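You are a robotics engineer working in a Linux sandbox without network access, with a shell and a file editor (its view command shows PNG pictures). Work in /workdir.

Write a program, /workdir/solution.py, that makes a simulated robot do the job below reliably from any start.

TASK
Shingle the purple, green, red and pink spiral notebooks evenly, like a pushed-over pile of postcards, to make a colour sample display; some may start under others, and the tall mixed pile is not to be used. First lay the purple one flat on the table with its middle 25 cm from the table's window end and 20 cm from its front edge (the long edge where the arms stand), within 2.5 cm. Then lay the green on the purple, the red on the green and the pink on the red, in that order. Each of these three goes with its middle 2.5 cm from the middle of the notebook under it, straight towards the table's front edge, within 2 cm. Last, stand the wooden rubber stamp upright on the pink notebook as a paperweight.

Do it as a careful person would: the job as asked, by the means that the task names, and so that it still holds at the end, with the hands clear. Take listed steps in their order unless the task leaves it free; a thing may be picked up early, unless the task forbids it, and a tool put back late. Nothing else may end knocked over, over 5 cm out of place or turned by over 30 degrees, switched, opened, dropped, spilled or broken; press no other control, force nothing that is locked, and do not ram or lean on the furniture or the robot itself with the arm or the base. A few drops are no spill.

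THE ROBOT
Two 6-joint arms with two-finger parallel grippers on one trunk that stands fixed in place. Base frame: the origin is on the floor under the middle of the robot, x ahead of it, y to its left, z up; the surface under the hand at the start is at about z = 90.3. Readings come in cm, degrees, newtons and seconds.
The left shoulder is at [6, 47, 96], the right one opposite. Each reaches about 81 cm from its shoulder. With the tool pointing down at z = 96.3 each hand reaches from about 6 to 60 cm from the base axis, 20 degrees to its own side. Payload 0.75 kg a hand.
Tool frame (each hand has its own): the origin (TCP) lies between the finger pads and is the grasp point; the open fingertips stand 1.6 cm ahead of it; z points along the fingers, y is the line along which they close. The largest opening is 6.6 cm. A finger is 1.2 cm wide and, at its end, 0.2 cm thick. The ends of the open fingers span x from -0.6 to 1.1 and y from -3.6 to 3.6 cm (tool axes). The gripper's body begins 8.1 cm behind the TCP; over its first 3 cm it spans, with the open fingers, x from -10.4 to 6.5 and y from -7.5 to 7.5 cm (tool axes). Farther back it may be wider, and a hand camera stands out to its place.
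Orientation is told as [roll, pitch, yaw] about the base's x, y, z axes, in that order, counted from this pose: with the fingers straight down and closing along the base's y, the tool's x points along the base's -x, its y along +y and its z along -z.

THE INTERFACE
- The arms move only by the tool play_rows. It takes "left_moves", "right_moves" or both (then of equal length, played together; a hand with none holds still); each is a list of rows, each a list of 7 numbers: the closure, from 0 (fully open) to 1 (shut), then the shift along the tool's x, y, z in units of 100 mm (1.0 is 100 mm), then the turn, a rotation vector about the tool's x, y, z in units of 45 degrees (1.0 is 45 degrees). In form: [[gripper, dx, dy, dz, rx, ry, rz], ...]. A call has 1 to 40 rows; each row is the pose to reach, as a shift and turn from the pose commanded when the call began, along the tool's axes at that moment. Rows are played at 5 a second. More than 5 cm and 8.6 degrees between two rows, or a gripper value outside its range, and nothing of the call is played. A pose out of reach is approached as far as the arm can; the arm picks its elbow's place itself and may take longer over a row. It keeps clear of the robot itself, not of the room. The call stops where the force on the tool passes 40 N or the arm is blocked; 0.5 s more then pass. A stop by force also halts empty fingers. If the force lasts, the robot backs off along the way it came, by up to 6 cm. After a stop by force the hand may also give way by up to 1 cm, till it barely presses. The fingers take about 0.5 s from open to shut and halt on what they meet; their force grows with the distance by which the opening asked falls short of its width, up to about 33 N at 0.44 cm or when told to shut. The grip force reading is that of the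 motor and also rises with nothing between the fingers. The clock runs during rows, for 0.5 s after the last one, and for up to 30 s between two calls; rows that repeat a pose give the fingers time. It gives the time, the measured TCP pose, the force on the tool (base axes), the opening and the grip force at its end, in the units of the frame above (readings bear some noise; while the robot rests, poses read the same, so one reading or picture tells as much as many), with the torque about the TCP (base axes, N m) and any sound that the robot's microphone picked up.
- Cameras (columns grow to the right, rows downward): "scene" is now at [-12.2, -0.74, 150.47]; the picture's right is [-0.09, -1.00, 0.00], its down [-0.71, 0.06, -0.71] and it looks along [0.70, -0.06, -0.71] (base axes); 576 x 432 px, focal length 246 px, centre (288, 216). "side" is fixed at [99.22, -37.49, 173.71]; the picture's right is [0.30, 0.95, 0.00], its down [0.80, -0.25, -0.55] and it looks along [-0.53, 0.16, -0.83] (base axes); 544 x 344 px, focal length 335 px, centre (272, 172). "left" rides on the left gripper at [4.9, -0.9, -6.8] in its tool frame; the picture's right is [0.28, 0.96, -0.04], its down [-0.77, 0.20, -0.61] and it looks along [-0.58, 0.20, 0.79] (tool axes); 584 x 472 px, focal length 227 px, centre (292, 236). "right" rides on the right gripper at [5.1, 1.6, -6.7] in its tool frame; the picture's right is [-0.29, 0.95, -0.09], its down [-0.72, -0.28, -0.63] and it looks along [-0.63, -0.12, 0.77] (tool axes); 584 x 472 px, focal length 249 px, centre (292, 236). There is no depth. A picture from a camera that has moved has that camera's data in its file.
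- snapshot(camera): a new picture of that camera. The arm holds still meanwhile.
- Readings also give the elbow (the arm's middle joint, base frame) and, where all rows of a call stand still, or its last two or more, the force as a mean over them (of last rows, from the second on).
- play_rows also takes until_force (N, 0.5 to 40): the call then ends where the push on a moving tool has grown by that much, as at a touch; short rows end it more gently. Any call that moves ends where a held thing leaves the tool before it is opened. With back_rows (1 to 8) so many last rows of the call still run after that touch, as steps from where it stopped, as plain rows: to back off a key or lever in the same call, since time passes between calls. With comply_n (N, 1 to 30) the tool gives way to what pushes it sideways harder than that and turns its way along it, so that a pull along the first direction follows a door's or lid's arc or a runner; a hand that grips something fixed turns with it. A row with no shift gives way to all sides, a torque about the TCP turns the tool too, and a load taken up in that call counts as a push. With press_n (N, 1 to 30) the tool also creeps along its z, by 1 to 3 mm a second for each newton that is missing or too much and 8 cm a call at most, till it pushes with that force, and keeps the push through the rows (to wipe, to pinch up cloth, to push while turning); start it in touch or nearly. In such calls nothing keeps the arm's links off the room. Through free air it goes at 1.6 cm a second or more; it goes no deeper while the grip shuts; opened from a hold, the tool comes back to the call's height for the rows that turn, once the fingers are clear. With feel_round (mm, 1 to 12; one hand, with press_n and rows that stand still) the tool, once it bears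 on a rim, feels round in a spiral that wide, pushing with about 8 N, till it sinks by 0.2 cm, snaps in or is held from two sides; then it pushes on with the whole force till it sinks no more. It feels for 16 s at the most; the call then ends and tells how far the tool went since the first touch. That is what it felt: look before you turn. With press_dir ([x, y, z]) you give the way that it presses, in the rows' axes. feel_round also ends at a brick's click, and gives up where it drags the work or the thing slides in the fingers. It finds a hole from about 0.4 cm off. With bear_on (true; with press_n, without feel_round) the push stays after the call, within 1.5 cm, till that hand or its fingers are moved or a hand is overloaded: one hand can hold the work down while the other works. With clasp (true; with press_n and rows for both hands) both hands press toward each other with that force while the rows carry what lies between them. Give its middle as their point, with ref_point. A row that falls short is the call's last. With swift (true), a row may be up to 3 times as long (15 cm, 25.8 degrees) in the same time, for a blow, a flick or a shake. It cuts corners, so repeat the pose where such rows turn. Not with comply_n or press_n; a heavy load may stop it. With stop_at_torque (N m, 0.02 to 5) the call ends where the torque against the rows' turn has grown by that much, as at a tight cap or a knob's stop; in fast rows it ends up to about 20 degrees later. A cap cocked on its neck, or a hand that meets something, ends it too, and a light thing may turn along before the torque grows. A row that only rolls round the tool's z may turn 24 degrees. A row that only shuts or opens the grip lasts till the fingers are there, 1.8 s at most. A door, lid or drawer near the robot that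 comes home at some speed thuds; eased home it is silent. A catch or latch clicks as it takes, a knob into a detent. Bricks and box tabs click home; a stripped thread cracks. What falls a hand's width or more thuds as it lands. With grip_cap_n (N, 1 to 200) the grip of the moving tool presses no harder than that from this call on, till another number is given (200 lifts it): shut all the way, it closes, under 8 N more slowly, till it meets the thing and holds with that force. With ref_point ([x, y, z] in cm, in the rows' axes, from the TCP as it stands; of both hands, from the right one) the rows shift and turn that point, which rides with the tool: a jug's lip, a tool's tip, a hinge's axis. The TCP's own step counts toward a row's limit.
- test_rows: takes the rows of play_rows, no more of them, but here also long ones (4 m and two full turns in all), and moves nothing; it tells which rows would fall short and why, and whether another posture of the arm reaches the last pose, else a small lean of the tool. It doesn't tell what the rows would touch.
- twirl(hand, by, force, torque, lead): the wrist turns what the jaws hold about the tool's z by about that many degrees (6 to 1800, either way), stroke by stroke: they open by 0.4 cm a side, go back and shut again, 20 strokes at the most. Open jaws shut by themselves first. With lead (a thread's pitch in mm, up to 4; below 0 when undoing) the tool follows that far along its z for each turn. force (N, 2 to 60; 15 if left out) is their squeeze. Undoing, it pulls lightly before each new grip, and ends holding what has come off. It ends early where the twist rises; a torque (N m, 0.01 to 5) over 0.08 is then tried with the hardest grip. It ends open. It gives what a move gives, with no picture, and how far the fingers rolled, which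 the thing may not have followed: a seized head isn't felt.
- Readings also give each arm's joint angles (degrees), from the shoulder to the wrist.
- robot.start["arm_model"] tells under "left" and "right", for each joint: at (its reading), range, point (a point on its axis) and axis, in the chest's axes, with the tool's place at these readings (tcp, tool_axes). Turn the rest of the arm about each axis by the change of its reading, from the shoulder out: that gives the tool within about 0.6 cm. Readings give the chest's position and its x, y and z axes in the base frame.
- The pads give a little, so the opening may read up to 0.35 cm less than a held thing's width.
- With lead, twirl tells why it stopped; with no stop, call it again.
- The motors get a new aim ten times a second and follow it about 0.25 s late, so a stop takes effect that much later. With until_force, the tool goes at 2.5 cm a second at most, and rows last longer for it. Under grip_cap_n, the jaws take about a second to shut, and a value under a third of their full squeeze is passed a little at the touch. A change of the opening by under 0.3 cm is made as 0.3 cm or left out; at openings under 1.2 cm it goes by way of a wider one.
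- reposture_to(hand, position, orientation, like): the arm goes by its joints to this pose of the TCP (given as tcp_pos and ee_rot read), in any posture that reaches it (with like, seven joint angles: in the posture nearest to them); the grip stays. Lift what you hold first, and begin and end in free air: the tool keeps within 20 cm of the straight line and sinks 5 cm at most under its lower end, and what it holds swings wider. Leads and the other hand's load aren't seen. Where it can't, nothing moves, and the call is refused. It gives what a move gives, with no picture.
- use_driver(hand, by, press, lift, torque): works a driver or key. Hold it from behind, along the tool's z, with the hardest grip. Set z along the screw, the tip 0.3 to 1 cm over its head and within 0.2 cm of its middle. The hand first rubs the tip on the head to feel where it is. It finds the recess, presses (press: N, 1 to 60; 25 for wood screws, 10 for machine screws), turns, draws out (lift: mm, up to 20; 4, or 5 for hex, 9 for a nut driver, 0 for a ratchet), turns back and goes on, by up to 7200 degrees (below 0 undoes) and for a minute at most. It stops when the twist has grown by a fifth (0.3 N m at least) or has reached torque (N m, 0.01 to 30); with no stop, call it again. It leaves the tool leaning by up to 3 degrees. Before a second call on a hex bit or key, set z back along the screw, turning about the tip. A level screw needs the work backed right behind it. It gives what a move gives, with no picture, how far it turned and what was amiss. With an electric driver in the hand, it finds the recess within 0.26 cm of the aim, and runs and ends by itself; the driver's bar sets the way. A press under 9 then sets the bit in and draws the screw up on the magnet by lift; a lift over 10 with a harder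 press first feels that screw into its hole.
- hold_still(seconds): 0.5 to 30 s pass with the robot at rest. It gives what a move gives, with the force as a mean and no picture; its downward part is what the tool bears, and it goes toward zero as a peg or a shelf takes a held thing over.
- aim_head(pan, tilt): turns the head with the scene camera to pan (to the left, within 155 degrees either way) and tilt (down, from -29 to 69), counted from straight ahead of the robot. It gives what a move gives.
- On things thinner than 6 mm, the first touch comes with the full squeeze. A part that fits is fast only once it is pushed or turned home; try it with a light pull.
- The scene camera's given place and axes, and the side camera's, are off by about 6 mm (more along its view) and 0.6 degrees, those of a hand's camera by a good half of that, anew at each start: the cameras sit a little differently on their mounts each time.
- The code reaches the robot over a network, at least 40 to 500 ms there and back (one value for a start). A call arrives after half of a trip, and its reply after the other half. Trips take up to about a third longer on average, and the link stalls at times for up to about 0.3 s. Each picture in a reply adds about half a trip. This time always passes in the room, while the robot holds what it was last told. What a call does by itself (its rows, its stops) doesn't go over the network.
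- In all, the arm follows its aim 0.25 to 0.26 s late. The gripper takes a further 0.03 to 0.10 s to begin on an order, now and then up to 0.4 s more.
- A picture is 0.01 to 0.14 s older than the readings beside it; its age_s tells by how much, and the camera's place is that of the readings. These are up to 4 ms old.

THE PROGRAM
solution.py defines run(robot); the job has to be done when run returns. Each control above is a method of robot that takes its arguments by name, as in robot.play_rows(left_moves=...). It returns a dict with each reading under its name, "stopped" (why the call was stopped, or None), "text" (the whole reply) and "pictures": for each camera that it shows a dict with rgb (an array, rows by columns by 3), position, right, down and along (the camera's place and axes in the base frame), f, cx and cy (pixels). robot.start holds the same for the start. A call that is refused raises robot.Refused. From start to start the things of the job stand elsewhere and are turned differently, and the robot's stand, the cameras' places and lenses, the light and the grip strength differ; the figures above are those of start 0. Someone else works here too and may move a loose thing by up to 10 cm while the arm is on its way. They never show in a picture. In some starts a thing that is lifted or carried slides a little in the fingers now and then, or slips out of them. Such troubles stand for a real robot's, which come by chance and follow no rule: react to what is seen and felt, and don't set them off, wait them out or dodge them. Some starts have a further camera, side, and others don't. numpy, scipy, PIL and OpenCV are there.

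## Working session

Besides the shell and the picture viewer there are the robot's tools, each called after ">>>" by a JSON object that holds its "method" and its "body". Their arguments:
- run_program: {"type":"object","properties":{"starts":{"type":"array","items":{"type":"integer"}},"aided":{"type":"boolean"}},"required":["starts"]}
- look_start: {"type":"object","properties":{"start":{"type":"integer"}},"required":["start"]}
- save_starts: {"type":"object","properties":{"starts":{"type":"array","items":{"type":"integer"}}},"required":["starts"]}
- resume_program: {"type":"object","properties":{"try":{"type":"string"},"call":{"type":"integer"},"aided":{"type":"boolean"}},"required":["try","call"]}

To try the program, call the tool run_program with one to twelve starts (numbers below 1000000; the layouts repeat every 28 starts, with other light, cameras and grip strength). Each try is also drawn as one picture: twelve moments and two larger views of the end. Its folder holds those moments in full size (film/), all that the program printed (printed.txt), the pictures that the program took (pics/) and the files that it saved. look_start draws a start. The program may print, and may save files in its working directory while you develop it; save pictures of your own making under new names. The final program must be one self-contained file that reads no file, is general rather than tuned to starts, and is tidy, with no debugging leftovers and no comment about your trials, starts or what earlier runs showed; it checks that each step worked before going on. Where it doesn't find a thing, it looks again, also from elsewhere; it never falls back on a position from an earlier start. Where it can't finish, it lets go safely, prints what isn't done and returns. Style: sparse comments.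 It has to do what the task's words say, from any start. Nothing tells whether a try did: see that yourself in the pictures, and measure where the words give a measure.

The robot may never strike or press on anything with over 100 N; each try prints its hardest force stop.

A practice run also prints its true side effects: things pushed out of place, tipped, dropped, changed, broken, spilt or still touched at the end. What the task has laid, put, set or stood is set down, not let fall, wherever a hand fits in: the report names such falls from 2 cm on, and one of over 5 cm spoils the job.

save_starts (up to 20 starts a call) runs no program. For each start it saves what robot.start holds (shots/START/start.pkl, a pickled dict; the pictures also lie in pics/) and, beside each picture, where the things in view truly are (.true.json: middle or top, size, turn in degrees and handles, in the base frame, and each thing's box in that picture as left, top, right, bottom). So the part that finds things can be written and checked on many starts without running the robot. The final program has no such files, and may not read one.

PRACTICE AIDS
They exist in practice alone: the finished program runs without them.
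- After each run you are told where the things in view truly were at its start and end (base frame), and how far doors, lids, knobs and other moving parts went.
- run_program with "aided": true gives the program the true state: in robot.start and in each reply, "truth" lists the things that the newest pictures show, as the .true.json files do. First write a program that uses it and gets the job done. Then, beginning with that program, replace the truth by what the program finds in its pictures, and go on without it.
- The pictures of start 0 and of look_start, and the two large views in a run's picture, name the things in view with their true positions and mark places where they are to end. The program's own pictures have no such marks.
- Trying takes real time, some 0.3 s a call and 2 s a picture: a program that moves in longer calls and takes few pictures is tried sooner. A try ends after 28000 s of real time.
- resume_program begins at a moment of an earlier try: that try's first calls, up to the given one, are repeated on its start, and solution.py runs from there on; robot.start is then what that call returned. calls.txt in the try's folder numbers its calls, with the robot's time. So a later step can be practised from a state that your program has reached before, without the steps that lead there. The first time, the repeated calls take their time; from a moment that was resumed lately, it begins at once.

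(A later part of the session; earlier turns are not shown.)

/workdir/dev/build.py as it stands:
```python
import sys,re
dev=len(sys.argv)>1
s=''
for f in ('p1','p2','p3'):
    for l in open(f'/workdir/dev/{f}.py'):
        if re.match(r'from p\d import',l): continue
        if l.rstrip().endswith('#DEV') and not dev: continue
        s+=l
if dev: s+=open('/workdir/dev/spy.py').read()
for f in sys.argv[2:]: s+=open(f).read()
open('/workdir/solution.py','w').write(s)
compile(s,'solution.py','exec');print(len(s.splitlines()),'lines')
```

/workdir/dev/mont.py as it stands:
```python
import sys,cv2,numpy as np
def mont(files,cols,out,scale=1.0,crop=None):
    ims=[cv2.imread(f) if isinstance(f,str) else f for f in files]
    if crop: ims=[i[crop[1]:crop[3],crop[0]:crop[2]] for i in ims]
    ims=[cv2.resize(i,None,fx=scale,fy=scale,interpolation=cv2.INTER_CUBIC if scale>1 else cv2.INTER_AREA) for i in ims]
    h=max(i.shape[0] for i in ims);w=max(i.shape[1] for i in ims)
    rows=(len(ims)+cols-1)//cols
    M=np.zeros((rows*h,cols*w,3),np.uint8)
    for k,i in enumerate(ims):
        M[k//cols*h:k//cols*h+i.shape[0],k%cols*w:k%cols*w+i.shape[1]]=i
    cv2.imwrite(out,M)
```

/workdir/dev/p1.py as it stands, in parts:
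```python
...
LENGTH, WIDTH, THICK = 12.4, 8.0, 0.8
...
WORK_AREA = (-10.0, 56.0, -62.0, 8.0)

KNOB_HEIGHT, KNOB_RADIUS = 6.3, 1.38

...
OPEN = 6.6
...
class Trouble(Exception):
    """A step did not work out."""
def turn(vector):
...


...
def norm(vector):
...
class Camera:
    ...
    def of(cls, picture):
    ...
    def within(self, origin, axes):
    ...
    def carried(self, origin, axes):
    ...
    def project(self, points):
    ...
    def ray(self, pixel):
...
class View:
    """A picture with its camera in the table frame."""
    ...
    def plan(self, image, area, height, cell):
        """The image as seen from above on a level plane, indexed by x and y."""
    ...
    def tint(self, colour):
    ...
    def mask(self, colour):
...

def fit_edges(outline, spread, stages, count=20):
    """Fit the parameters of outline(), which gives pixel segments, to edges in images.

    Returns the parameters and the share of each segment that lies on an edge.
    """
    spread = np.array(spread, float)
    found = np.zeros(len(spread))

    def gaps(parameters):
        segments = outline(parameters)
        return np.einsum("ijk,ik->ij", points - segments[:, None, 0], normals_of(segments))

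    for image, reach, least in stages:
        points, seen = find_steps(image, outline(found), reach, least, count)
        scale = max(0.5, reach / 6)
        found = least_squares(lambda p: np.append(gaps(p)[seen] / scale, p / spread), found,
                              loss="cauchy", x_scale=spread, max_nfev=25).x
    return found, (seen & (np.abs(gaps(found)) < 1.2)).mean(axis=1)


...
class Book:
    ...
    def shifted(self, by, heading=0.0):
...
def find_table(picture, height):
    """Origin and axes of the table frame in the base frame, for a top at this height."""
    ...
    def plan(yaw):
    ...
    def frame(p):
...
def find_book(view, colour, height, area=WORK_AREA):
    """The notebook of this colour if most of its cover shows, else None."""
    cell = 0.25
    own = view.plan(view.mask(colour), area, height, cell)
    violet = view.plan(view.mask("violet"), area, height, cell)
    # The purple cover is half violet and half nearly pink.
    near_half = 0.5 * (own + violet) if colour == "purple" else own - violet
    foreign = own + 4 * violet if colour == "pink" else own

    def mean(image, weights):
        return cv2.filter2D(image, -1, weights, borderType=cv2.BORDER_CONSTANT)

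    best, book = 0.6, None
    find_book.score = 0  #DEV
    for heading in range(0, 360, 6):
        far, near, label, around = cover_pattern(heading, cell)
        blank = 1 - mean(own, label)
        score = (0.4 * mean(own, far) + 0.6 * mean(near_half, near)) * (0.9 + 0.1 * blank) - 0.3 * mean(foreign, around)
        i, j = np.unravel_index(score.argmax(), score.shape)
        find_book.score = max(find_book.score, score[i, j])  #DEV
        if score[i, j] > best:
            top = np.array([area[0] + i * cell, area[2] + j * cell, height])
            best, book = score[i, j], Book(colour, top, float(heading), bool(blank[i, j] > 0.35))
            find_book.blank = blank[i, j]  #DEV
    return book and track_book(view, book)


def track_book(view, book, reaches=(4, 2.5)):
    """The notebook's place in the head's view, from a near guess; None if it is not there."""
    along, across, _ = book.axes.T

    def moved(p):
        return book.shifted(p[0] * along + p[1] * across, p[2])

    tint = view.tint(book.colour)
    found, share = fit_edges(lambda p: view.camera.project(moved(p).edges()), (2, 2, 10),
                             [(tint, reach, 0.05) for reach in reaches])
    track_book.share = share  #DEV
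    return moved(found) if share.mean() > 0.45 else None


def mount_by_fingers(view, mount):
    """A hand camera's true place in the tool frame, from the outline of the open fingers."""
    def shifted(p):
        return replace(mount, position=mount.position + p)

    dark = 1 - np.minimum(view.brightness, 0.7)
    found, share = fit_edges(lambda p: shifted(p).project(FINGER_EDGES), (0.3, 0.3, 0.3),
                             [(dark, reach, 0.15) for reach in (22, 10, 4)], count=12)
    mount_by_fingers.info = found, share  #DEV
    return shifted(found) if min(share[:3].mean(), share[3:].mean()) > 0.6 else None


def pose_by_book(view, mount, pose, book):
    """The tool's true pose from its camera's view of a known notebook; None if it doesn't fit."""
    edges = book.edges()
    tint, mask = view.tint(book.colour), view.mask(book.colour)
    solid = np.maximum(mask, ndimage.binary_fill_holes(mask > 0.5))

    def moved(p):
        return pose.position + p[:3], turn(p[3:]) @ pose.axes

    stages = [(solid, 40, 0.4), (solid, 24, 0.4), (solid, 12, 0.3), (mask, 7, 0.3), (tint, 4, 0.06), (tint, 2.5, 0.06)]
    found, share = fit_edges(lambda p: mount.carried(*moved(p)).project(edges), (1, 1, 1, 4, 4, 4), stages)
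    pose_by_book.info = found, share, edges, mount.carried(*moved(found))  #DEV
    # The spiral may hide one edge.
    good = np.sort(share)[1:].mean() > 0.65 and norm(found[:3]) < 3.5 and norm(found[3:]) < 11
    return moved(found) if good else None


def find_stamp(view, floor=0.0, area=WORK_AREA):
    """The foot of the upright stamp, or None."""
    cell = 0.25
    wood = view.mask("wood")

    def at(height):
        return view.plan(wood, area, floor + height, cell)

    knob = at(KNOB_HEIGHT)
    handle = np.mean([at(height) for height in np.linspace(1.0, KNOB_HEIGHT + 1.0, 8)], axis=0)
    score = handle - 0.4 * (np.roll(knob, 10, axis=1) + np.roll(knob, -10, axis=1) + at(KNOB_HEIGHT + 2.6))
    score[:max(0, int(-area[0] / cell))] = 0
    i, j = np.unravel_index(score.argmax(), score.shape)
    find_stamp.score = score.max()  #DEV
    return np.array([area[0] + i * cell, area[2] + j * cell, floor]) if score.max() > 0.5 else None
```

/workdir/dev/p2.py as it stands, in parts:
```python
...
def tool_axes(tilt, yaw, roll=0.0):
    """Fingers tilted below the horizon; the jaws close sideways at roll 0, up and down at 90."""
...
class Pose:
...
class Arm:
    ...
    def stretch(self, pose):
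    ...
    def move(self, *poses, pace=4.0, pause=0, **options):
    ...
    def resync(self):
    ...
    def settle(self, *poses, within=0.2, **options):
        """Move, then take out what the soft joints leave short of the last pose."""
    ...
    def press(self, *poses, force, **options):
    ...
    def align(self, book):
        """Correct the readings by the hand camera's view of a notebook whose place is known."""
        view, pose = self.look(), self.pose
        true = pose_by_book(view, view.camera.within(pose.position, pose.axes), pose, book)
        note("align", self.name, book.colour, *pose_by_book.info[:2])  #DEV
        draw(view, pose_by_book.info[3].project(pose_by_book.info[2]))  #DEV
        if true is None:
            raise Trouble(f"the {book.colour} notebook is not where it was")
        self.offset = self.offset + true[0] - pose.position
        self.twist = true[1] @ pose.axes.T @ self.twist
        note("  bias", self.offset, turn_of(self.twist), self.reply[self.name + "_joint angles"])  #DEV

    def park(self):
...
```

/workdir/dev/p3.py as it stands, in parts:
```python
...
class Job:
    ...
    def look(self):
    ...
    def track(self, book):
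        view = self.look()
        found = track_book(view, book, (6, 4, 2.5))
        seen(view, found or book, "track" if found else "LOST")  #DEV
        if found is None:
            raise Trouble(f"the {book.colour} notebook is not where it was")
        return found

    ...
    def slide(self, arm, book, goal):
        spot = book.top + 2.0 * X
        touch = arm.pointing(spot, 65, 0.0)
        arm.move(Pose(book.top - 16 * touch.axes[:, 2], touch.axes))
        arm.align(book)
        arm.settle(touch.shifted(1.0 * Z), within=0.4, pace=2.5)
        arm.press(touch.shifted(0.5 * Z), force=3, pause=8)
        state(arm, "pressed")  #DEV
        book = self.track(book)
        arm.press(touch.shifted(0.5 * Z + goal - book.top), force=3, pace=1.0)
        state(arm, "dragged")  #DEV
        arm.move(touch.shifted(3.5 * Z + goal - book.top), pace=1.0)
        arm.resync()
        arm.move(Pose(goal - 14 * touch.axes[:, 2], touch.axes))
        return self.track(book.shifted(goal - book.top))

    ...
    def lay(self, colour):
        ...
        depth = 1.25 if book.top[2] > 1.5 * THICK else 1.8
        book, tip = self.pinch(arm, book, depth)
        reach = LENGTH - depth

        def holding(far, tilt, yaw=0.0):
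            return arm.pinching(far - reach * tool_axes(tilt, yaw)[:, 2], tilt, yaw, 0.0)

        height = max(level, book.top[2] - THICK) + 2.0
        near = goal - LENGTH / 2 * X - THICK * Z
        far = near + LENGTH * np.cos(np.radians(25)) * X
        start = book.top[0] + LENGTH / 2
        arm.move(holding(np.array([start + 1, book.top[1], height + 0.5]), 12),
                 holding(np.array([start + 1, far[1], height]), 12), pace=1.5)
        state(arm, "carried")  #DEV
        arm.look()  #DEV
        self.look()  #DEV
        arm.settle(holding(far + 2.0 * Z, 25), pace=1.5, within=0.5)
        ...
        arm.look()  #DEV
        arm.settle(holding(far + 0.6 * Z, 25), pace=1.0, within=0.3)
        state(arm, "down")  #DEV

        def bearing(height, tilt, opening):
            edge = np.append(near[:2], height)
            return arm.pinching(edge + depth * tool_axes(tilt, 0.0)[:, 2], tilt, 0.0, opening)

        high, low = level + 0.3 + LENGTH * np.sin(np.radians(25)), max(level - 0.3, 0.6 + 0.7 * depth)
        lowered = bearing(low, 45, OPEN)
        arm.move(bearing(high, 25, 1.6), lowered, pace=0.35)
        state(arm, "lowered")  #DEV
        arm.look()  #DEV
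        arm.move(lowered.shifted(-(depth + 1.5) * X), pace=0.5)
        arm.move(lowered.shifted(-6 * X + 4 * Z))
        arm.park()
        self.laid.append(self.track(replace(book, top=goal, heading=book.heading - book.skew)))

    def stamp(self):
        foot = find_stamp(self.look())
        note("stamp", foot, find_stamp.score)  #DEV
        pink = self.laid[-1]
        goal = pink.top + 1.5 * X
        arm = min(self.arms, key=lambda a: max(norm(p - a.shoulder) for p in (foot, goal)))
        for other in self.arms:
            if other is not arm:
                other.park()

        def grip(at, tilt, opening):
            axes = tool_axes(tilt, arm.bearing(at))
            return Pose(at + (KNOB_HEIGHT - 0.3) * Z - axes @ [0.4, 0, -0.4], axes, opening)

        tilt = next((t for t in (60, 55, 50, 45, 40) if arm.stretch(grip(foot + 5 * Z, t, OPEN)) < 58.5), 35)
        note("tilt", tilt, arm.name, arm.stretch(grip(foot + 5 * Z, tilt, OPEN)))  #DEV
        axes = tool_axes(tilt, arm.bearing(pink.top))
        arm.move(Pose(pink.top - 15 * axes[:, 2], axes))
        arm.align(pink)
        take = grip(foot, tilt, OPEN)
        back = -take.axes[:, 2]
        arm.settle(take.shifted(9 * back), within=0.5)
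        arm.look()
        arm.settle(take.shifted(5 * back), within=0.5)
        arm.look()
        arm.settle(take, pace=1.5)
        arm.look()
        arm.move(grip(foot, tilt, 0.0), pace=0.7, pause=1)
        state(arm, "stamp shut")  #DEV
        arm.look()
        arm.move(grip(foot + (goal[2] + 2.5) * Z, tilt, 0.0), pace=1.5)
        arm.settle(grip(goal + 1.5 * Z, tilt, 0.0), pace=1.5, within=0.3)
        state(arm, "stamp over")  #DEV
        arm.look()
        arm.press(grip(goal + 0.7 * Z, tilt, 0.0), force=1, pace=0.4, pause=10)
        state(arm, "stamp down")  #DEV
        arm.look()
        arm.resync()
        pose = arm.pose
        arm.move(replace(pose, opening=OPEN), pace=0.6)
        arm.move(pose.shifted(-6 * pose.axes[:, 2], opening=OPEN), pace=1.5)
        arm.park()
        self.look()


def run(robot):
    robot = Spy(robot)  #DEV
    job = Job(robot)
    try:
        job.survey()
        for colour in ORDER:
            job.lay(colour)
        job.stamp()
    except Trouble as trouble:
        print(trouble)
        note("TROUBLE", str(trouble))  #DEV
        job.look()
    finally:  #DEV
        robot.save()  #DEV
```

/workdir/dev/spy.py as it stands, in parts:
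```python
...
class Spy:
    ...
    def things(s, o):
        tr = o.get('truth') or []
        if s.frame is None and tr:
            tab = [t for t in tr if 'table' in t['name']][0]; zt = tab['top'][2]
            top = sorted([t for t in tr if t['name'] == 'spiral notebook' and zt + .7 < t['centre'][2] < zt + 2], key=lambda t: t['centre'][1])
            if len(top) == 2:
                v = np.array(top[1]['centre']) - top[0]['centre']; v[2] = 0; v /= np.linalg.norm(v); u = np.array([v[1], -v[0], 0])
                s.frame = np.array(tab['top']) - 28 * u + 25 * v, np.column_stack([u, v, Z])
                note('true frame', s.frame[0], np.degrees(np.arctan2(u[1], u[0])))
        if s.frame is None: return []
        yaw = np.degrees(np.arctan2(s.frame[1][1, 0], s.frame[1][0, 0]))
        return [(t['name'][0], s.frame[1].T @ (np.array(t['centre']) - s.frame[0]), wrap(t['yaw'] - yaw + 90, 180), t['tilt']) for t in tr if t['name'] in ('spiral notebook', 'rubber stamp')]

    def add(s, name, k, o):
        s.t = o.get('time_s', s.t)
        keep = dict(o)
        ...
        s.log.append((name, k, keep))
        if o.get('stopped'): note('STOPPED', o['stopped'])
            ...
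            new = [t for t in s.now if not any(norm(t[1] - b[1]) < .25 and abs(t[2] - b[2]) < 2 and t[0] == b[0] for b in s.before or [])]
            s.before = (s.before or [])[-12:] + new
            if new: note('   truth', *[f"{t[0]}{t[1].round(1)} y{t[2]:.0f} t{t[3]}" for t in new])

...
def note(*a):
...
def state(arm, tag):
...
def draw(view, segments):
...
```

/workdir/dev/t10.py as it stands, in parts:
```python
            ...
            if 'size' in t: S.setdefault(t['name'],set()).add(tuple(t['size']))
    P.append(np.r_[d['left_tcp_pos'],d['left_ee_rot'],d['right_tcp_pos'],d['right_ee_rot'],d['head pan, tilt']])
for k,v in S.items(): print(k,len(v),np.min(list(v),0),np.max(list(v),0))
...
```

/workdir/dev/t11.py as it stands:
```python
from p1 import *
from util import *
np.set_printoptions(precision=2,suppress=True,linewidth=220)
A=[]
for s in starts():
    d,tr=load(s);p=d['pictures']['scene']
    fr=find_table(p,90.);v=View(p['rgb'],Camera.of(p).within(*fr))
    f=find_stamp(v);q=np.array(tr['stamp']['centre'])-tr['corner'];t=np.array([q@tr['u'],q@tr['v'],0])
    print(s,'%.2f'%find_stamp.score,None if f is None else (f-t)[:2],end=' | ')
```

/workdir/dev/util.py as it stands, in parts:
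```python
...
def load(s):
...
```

View /tmp/a.png

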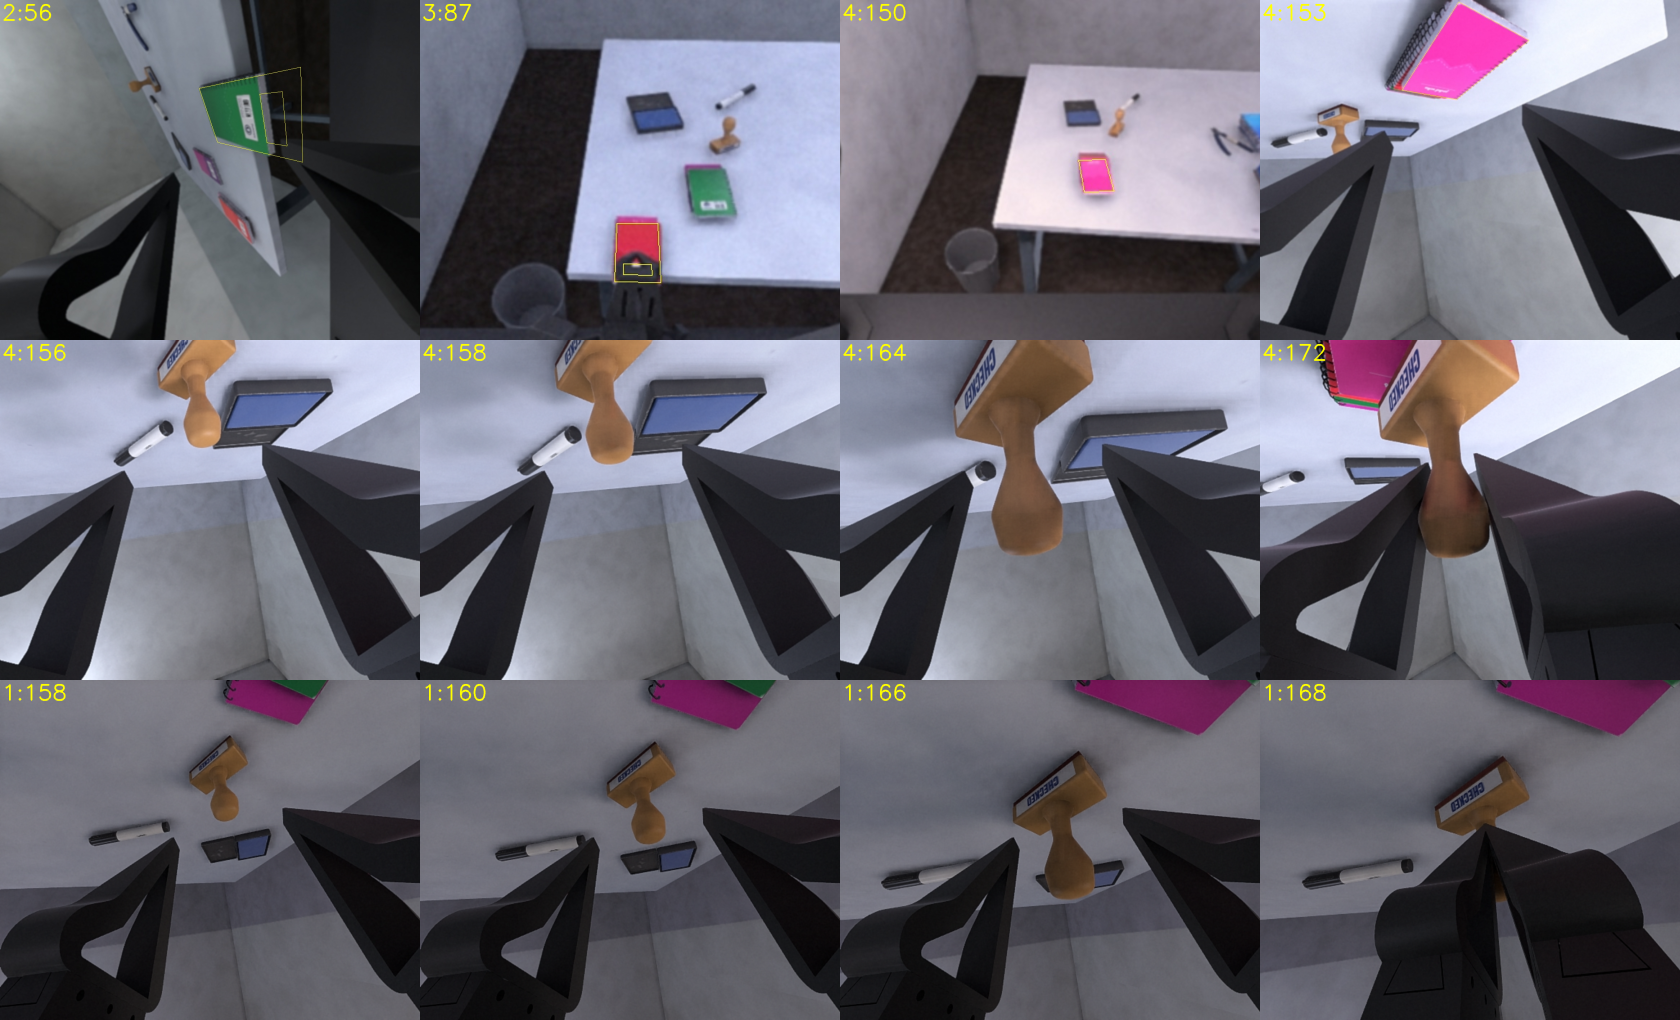

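```bash
cd /workdir/runs; for r in 008_start1 008_start4; do grep -A6 -E " over " $r/notes.txt | grep -v stamp | cut -c1-100 | head -32; done; cd ../dev; cat > rp.py <<'E'
import pickle,cv2,numpy as np
def getlog(r,s):
    log=pickle.load(open(f'/workdir/runs/{r:03d}_start{s}/log.pkl','rb'))
    return log
def pic(log,n):
    (c,p),=list(log[n][2]['pictures'].items())[:1]
    return {**p,'rgb':cv2.imdecode(p['rgb'],1)}
E
cat > t12.py <<'E'
from p1 import *
from rp import *
from mont import mont
log=getlog(8,2);fr=find_table(pic(log,4),90.)
p=pic(log,56);v=View(p['rgb'],Camera.of(p).within(*fr));print(v.white)
g=lambda m:np.repeat((m*255).clip(0,255).astype(np.uint8)[...,None],3,2)
mont([g(v.mask('green')),g(v.tint('green'))],2,'/tmp/a.png',.7)
E
python3 t12.py
```

```text
30 43s over right tip [ 14.7  -25.14   6.84] F [-2.9 -5.  -5.9] open 0.72
31 43s    truth s[ 19.4 -25.8   4.7] y-1 t25
34 46s down right tip [ 15.19 -24.9    5.68] F [2.1 0.6 2.8] open 0.72
35 50s lowered right tip [ 16.7  -25.01   2.48] F [-6.1 -6.9  1.4] open 6.6
36 50s    truth s[ 20.5 -25.8   0.3] y2 t0
40 56s    truth s[ 37.5 -75.    3.5] y6 t0 s[ 37.4 -74.5   2.7] y5 t0
40 56s track purple [ 20.29 -25.48   0.8 ] 1.75 [1.  1.  1.  1.  1.  0.9 1.  1. ] err [-0.18  0.29  
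--
66 89s over right tip [ 13.55 -25.42   7.81] F [-1.1 -5.5 -6.1] open 0.72
67 89s    truth s[ 17.6 -26.2   5.9] y-1 t25 s[ 12.  -11.1   1.1] y0 t0
69 92s down right tip [ 13.44 -25.5    6.39] F [1.5 1.4 4.5] open 0.72
70 95s lowered right tip [ 14.78 -25.53   2.53] F [ -7.6 -11.9  -0.7] open 6.57
71 95s    truth s[ 18.2 -26.5   1.1] y1 t0
75 103s    truth s[ 13.5 -10.8   0.3] y0 t0 r[ 32.7 -27.6   3.9] y60 t0
75 103s track green [ 17.88 -26.2    1.6 ] 0.44 [1. 1. 1. 1. 1. 1. 1. 1.] err [-0.27  0.31  0.1 ] -0
--
103 140s over right tip [ 10.51 -26.17   8.44] F [-1.1  0.2 -8.2] open 0.74
104 140s    truth s[ 15.3 -26.1   5.9] y1 t25
107 144s down right tip [ 10.5  -26.33   7.31] F [-0.7 -5.4  1.8] open 0.74
108 148s lowered right tip [ 12.1 -26.2   2.9] F [ -9.6 -12.3   3.6] open 6.58
109 148s    truth s[ 15.9 -26.2   1.9] y2 t0
113 155s    truth s[ 37.5 -75.    3.5] y6 t0
113 155s track red [ 15.6  -25.96   2.4 ] 3.08 [1. 1. 1. 1. 1. 1. 1. 1.] err [-0.25  0.28  0.1 ] 0.7
--
142 196s over right tip [  8.8  -25.96   9.13] F [-0.5  1.6 -9. ] open 0.72
143 196s    truth s[ 12.9 -25.9   6.9] y1 t26 r[ 32.7 -27.6   3.9] y60 t0
146 199s down right tip [  8.68 -25.88   7.82] F [1.4 1.3 5.8] open 0.72
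147 203s lowered right tip [ 10.34 -26.23   2.87] F [ -7.1 -12.1   0.6] open 6.57
148 203s    truth s[ 13.3 -25.9   2.7] y3 t0
152 211s    truth s[ 37.6 -74.2   4.3] y6 t0
152 211s track pink [ 13.35 -25.9    3.2 ] 183.03 [1. 1. 1. 1.] err [ 0.08 -0.03  0.1 ] -0.27
--
31 48s over right tip [ 14.74 -25.15   7.23] F [-6.3 -9.1 -3.2] open 0.68
32 48s    truth s[ 19.4 -24.6   4.7] y0 t27
34 51s down right tip [ 15.28 -24.82   5.73] F [ 0.2 -0.6  4.9] open 0.68
35 54s lowered right tip [ 16.85 -25.22   2.61] F [-10.9 -12.8   0.2] open 6.6
36 54s    truth s[ 20.2 -24.5   0.3] y2 t0
40 62s track purple [ 20.81 -24.88   0.8 ] 2.49 [1.  1.  0.9 1.  1.  1.  1.  1. ] err [ 0.57 -0.41  
41 62s find green 0.85 0.8
--
65 98s over right tip [ 13.69 -25.03   7.33] F [-5.4 -6.5 -6.1] open 0.68
66 98s    truth s[ 17.5 -24.5   5.2] y-1 t27
68 101s down right tip [ 14.01 -24.81   6.33] F [1.7 2.5 5.1] open 0.68
69 105s lowered right tip [ 15.4  -25.32   2.52] F [ -9.6 -13.2   0.4] open 6.56
70 105s    truth s[ 18.5 -24.7   1.1] y2 t0
74 113s track green [ 18.74 -25.12   1.6 ] 1.09 [1. 1. 1. 1. 1. 1. 1. 1.] err [ 0.28 -0.41  0.1 ] -1
75 113s find red 0.79 0.82
--
102 155s over right tip [ 11.31 -25.1    8.37] F [-1.5  0.6 -9.2] open 0.68
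103 155s    truth s[ 15.8 -24.6   6.1] y0 t26
106 159s down right tip [ 11.34 -25.19   7.28] F [1.5 0.8 4.9] open 0.68
107 163s lowered right tip [ 13.05 -25.44   2.49] F [ -9.2 -14.5   0. ] open 6.56
108 163s    truth s[ 16.6 -24.8   1.9] y1 t0
112 171s track red [ 17.02 -25.19   2.4 ] 362.19 [1. 1. 1. 1. 1. 1. 1. 1.] err [ 0.46 -0.34  0.1 ] 0
113 171s find pink 0.76 0.0
--
140 211s over right tip [ 10.09 -25.22   9.2 ] F [-1.3  0.2 -8.4] open 0.68
141 211s    truth s[ 20.2 -24.5   0.3] y2 t0 s[ 14.2 -24.3   7.2] y2 t25
144 215s down right tip [ 10.14 -25.19   7.83] F [-1.7 -3.6  3. ] open 0.68
145 220s lowered right tip [ 11.72 -25.61   2.83] F [ -8.1 -12.4   0.2] open 6.56
146 220s    truth s[ 14.9 -24.5   2.7] y4 t0
150 228s track pink [ 15.37 -25.15   3.2 ] 187.2 [1.   1.   1.   0.85] err [ 0.45 -0.69  0.1 ] 2.95
151 228s    truth s[ 18.5 -24.7   1.1] y2 t0
--
[120.19211  127.227936 139.57399 ]
```

View /tmp/a.png

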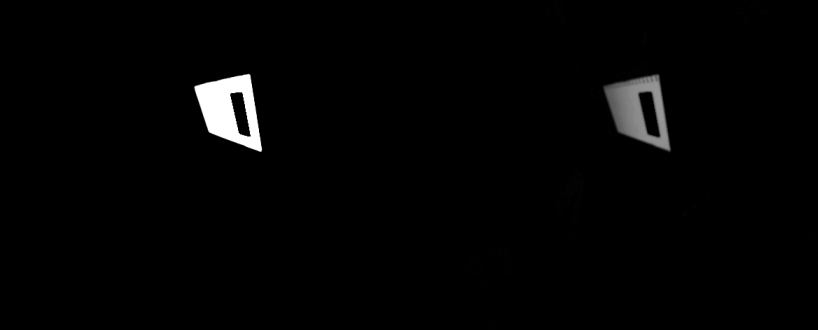

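```bash
cd /workdir/dev; cat > t13.py <<'E'
from p1 import *
from rp import *
from mont import mont
np.set_printoptions(precision=2,suppress=True,linewidth=220)
ims=[]
for s,ns,off,tw,foot in ((4,(156,158,164),[2.2,-.55,-1.41],[-2.47,-.55,3],[39.25,-32.5,0]),(1,(158,160,166),[-.69,1.31,-.51],[-1.65,-1.85,.87],[32.5,-27.5,0])):
    log=getlog(8,s);fr=find_table(pic(log,4),90.)
    V=[]
    for n in ns:
        p=pic(log,n);c=Camera.of(p).within(*fr)
        tcp=fr[1].T@(np.array(log[n-1][2]['right_tcp_pos'])-fr[0])
        c=c.within(tcp,np.eye(3)).carried(tcp+off,turn(tw));v=View(p['rgb'],c)
        t=v.tint('wood');m=(t>.4*np.percentile(t[t>.1],50)).astype(np.uint8)
        cs=max(cv2.findContours(m,cv2.RETR_EXTERNAL,cv2.CHAIN_APPROX_NONE)[0],key=len)[:,0].astype(float)
        V.append((v,np.array([c.ray(q) for q in cs]),cs))
        ims.append(np.repeat((t*400).clip(0,255).astype(np.uint8)[...,None],3,2))
    # union of spheres along the axis
    zs=np.array([3.2,3.9,4.6,5.3,6.0,6.4,6.8]);zz=np.linspace(3.2,6.8,37)
    def res(p,full=False):
        out=[]
        ax=np.r_[p[:2],0]+zz[:,None]*Z;r=np.interp(zz,zs,p[2:])
        for v,rays,cs in V:
            d=ax-v.camera.position
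            dist=np.linalg.norm(np.cross(rays[:,None],d[None]),axis=2)-r
            out.append((dist.min(1),dist.argmin(1)))
        return out if full else np.concatenate([o[0][k] for o,k in zip(out,keep)])
    p=np.r_[foot[:2],.62,.65,.9,1.15,1.35,1.35,1.0]
    for it in range(4):
        keep=[(o[1]>6)&(o[0]<1.5) for o in res(p,True)]
        r=least_squares(res,p,loss='cauchy',f_scale=.1);p=r.x
    print(s,p,np.median(abs(r.fun)),[np.median(o[0][k]).round(3) for o,k in zip(res(p,True),keep)])
mont(ims,3,'/tmp/a.png',.6)
E
python3 t13.py; grep -m1 -h "r\[" ../runs/008_start[14]/notes.txt | sed 's/.*r\[/r[/'
```

```text
4 [ 39.33 -32.76   0.96   0.26   0.76   1.02   1.3    1.44   1.01] 0.046896390291902734 [np.float64(0.03), np.float64(-0.004), np.float64(-0.011)]
1 [  33.24  -26.82    1.21    0.86 -148.58    1.09    1.37    1.32    0.76] 0.05973102574098088 [np.float64(0.011), np.float64(0.007), np.float64(-0.043)]
r[ 32.7 -27.6   3.9] y60 t0
r[ 38.1 -32.2   3.9] y62 t0
```

View /tmp/a.png

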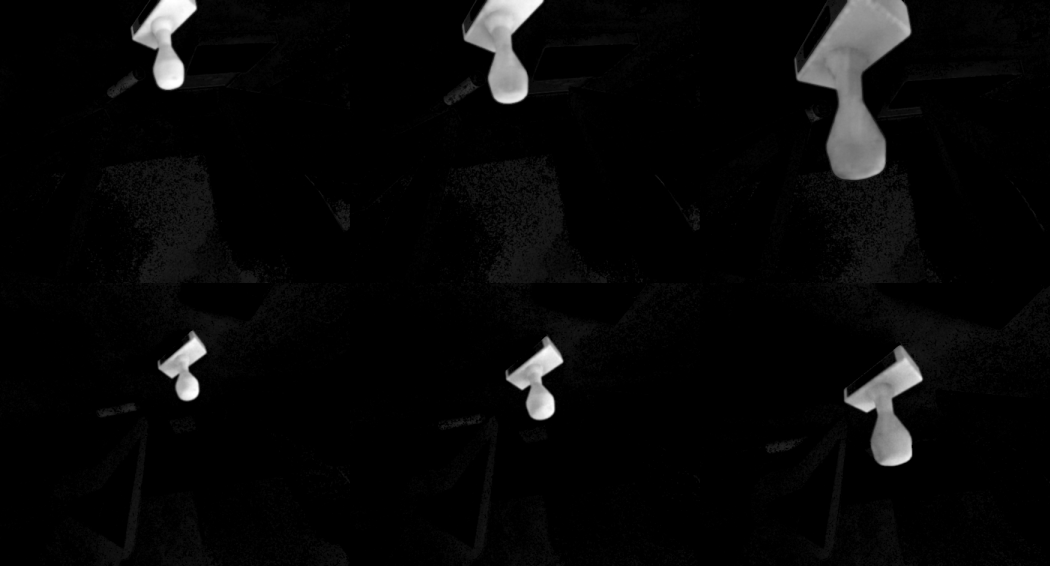

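```bash
cd /workdir/dev; python3 - <<'E'
s=open('p1.py').read()
s=s.replace('def fit_edges(outline, spread, stages, count=20):','def fit_edges(outline, spread, stages, count=20, guess=0.0):').replace('    found = np.zeros(len(spread))\n','    found = np.zeros(len(spread)) + guess\n')
a=s.index('def track_book'); b=s.index('def mount_by_fingers')
s=s[:a]+'''def track_book(view, book):
    """The notebook's place in the head's view, from a near guess; None if it is not there."""
    def outline(p):
        return view.camera.project(book.shifted([p[0], p[1], 0], p[2]).edges())

    tint, spread = view.tint(book.colour), (2, 2, 10)
    found, _ = fit_edges(lambda p: outline(p)[:4], spread, [(tint, 7, 0.05), (tint, 4, 0.05)])
    found, share = fit_edges(outline, spread, [(tint, 3.5, 0.05), (tint, 2.5, 0.05)], guess=found)
    track_book.share = share  #DEV
    return book.shifted([found[0], found[1], 0], found[2]) if share.mean() > 0.45 else None


'''+s[b:]
a=s.index('def pose_by_book')
s=s[:a]+'''def pose_by_book(view, mount, pose, book):
    """The tool's true pose from its camera's view of a known notebook; None if it doesn't fit."""
    edges, spread = book.edges(), (1, 1, 1, 3, 3, 3)
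    tint, mask = view.tint(book.colour), view.mask(book.colour)
    solid = np.maximum(mask, ndimage.binary_fill_holes(mask > 0.5))

    def moved(p):
        return pose.position + p[:3], turn(p[3:]) @ pose.axes

    def outline(p):
        return mount.carried(*moved(p)).project(edges)

    found, _ = fit_edges(lambda p: outline(p)[:4], spread, [(solid, reach, 0.3) for reach in (48, 24, 12)])
    found, share = fit_edges(outline, spread, [(mask, 7, 0.3), (tint, 4, 0.06), (tint, 2.5, 0.06)], guess=found)
    pose_by_book.info = found, share, edges, mount.carried(*moved(found))  #DEV
    # The spiral may hide one edge.
    return moved(found) if np.sort(share)[1:].mean() > 0.65 else None


def handle_edges(foot, eye):
    """The outline of the stamp's neck and knob as seen from this point."""
    knob = foot + KNOB_HEIGHT * Z
    right = np.cross(knob - eye, Z)
    up = np.cross(right, knob - eye)
    right, up = right / norm(right), up / norm(up)
    arc = [knob + KNOB_RADIUS * (np.sin(a) * right + np.cos(a) * up) for a in np.radians(np.linspace(-108, 108, 10))]
    points = np.array([foot + NECK_HEIGHT * Z - NECK_RADIUS * right, *arc, foot + NECK_HEIGHT * Z + NECK_RADIUS * right])
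    return np.stack([points[:-1], points[1:]], axis=1)


def find_stamp(view, floor=0.0, area=WORK_AREA, doubt=0.01):
    """The foot of the upright stamp, or None; doubt is how far off the floor's height may be."""
    cell = 0.25
    wood = view.mask("wood")

    def at(height):
        return view.plan(wood, area, floor + height, cell)

    knob = at(KNOB_HEIGHT)
    handle = np.mean([at(height) for height in np.linspace(2.0, KNOB_HEIGHT + 1.0, 8)], axis=0)
    score = handle - 0.4 * (np.roll(knob, 12, axis=1) + np.roll(knob, -12, axis=1) + at(KNOB_HEIGHT + 2.6))
    score = ndimage.gaussian_filter(score, 1.2)
    i, j = np.unravel_index(score.argmax(), score.shape)
    find_stamp.score = score.max()  #DEV
    if score[i, j] < 0.5:
        return None
    foot = np.array([area[0] + i * cell, area[2] + j * cell, floor])
    edges = handle_edges(foot, view.camera.position)
    size = view.camera.focal / norm(foot + KNOB_HEIGHT * Z - view.camera.position)
    found, share = fit_edges(lambda p: view.camera.project(edges + p), (1.5, 1.5, doubt),
                             [(view.tint("wood"), max(2.5, part * size), 0.04) for part in (0.6, 0.3, 0.1)], count=4)
    find_stamp.info = found, share.mean(), view.camera.project(edges + found)  #DEV
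    return foot + found
'''
s=s.replace('KNOB_HEIGHT, KNOB_RADIUS = 6.3, 1.38','KNOB_HEIGHT, KNOB_RADIUS = 6.3, 1.42\nNECK_HEIGHT, NECK_RADIUS = 3.9, 0.62')
open('p1.py','w').write(s)

s=open('p2.py').read()
s=s.replace('''        if true is None:
''','''        if true is None or norm(true[0] - pose.position) > (1.8 if self.offset.any() else 4.0):
''')
open('p2.py','w').write(s)

s=open('p3.py').read()
s=s.replace('track_book(view, book, (6, 4, 2.5))','track_book(view, book)')
s=s.replace('''        self.track(book)
        arm.align(book)''','''        arm.align(book)''')
s=s.replace('near = goal - LENGTH / 2 * X - THICK * Z','near = goal - (LENGTH / 2 + 0.3) * X - THICK * Z').replace('0.6 + 0.7 * depth','0.8 + 0.7 * depth')
a=s.index('    def stamp('); b=s.index('def run(')
s=s[:a]+'''    def stamp(self):
        view = self.look()
        foot = find_stamp(view)
        note("stamp", foot, find_stamp.score, *find_stamp.info[:2])  #DEV
        draw(view, find_stamp.info[2])  #DEV
        pink = self.laid[-1]
        goal = pink.top + 1.5 * X
        arm = min(self.arms, key=lambda a: max(norm(p - a.shoulder) for p in (foot, goal)))

        def grip(at, tilt, opening):
            axes = tool_axes(tilt, arm.bearing(at))
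            return Pose(at + KNOB_HEIGHT * Z - axes @ [0.1, 0, -0.5], axes, opening)

        tilt = next((t for t in (50, 45, 40, 35) if arm.stretch(grip(foot + 5 * Z, t, OPEN)) < 58.5), 30)
        note("tilt", tilt, arm.name, arm.stretch(grip(foot + 5 * Z, tilt, OPEN)))  #DEV
        axes = tool_axes(tilt, arm.bearing(pink.top))
        arm.move(Pose(pink.top - 15 * axes[:, 2], axes))
        arm.align(pink)
        for standoff in (7.0, 0.0):
            take = grip(foot, tilt, OPEN)
            arm.settle(take.shifted(-standoff * take.axes[:, 2]), within=0.4, pace=2.0)
            view = arm.look()
            foot = find_stamp(view, 0.0, (foot[0] - 6, foot[0] + 6, foot[1] - 6, foot[1] + 6), 0.4)
            note("stamp", foot, find_stamp.score, *find_stamp.info[:2])  #DEV
            draw(view, find_stamp.info[2])  #DEV
            if foot is None:
                raise Trouble("the stamp is not where it was")
        arm.settle(grip(foot, tilt, OPEN), within=0.25)
        arm.move(grip(foot, tilt, 0.0), pace=0.5, pause=1)
        state(arm, "stamp shut")  #DEV
        arm.look()
        arm.move(grip(foot + (goal[2] + 2.5) * Z, tilt, 0.0), pace=1.5)
        arm.settle(grip(goal + 1.5 * Z, tilt, 0.0), pace=1.5, within=0.3)
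        state(arm, "stamp over")  #DEV
        arm.look()
        arm.press(grip(goal + 0.7 * Z, tilt, 0.0), force=3, pace=0.4, pause=8)
        state(arm, "stamp down")  #DEV
        arm.look()
        arm.resync()
        pose = arm.pose
        arm.move(replace(pose, opening=OPEN), pace=0.6)
        arm.move(pose.shifted(-6 * pose.axes[:, 2], opening=OPEN), pace=1.5)
        arm.park()
        self.look()


'''+s[b:]
s=s.replace('''        job.look()
    finally''','''        job.look()
        for arm in job.arms:
            arm.look()
    finally''')
open('p3.py','w').write(s)
s=open('spy.py').read()
s=s.replace("for t in tr if t['name'] in ('spiral notebook', 'rubber stamp')]","for t in tr if t['name'] in ('spiral notebook', 'rubber stamp') and (s.frame[1].T @ (np.array(t['centre']) - s.frame[0]))[1] > -62]").replace("[-12:] + new","[-40:] + new")
open('spy.py','w').write(s)
E
python3 build.py dev; python3 t11.py
```

```text
788 lines
0 0.99 [ 0.69 -0.2 ] | 1 1.00 [-0.35  0.2 ] | 2 0.15 None | 3 0.99 [-0.17 -0.15] | 4 0.99 [ 1.23 -0.77] | 5 0.59 [-5.14  1.22] | 6 0.99 [-0.98  0.88] | 7 0.15 None | 8 1.00 [ 0.59 -0.13] | 9 1.00 [-1.22  0.74] | 10 0.99 [-0.29  0.21] | 11 0.99 [0.06 0.27] | 12 0.99 [ 0.46 -0.23] | 13 0.99 [-0.55  0.7 ] | 14 1.00 [ 0.23 -0.22] | 15 0.42 None | 16 0.99 [ 0.14 -0.18] | 17 0.27 None | 18 0.98 [-1.07  0.48] | 19 0.43 None | 20 0.98 [-0.28  0.37] | 21 1.00 [-0.01  0.17] | 22 0.54 [-2.91  2.47] | 23 1.00 [-0.02  0.03] | 24 0.99 [-0.37 -0.01] | 25 0.98 [-0.47 -0.39] | 26 0.95 [ 0.44 -0.71] | 27 0.95 [ 0.45 -0.44] | 28 1.00 [ 0.86 -0.36] | 57 1.00 [ 1.65 -0.67] | 86 0.20 None | 115 0.98 [-0.53  0.25] | 144 1.00 [ 1.29 -0.82] | 1013 0.99 [ 1.16 -1.12] | 2022 0.95 [-1.35  1.03] | 3031 0.35 None | 40040 0.99 [ 0.78 -0.41] | 50049 0.95 [-0.44  0.88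] | 600058 0.40 None | 700067 0.99 [-0.44  0.59] | 
```

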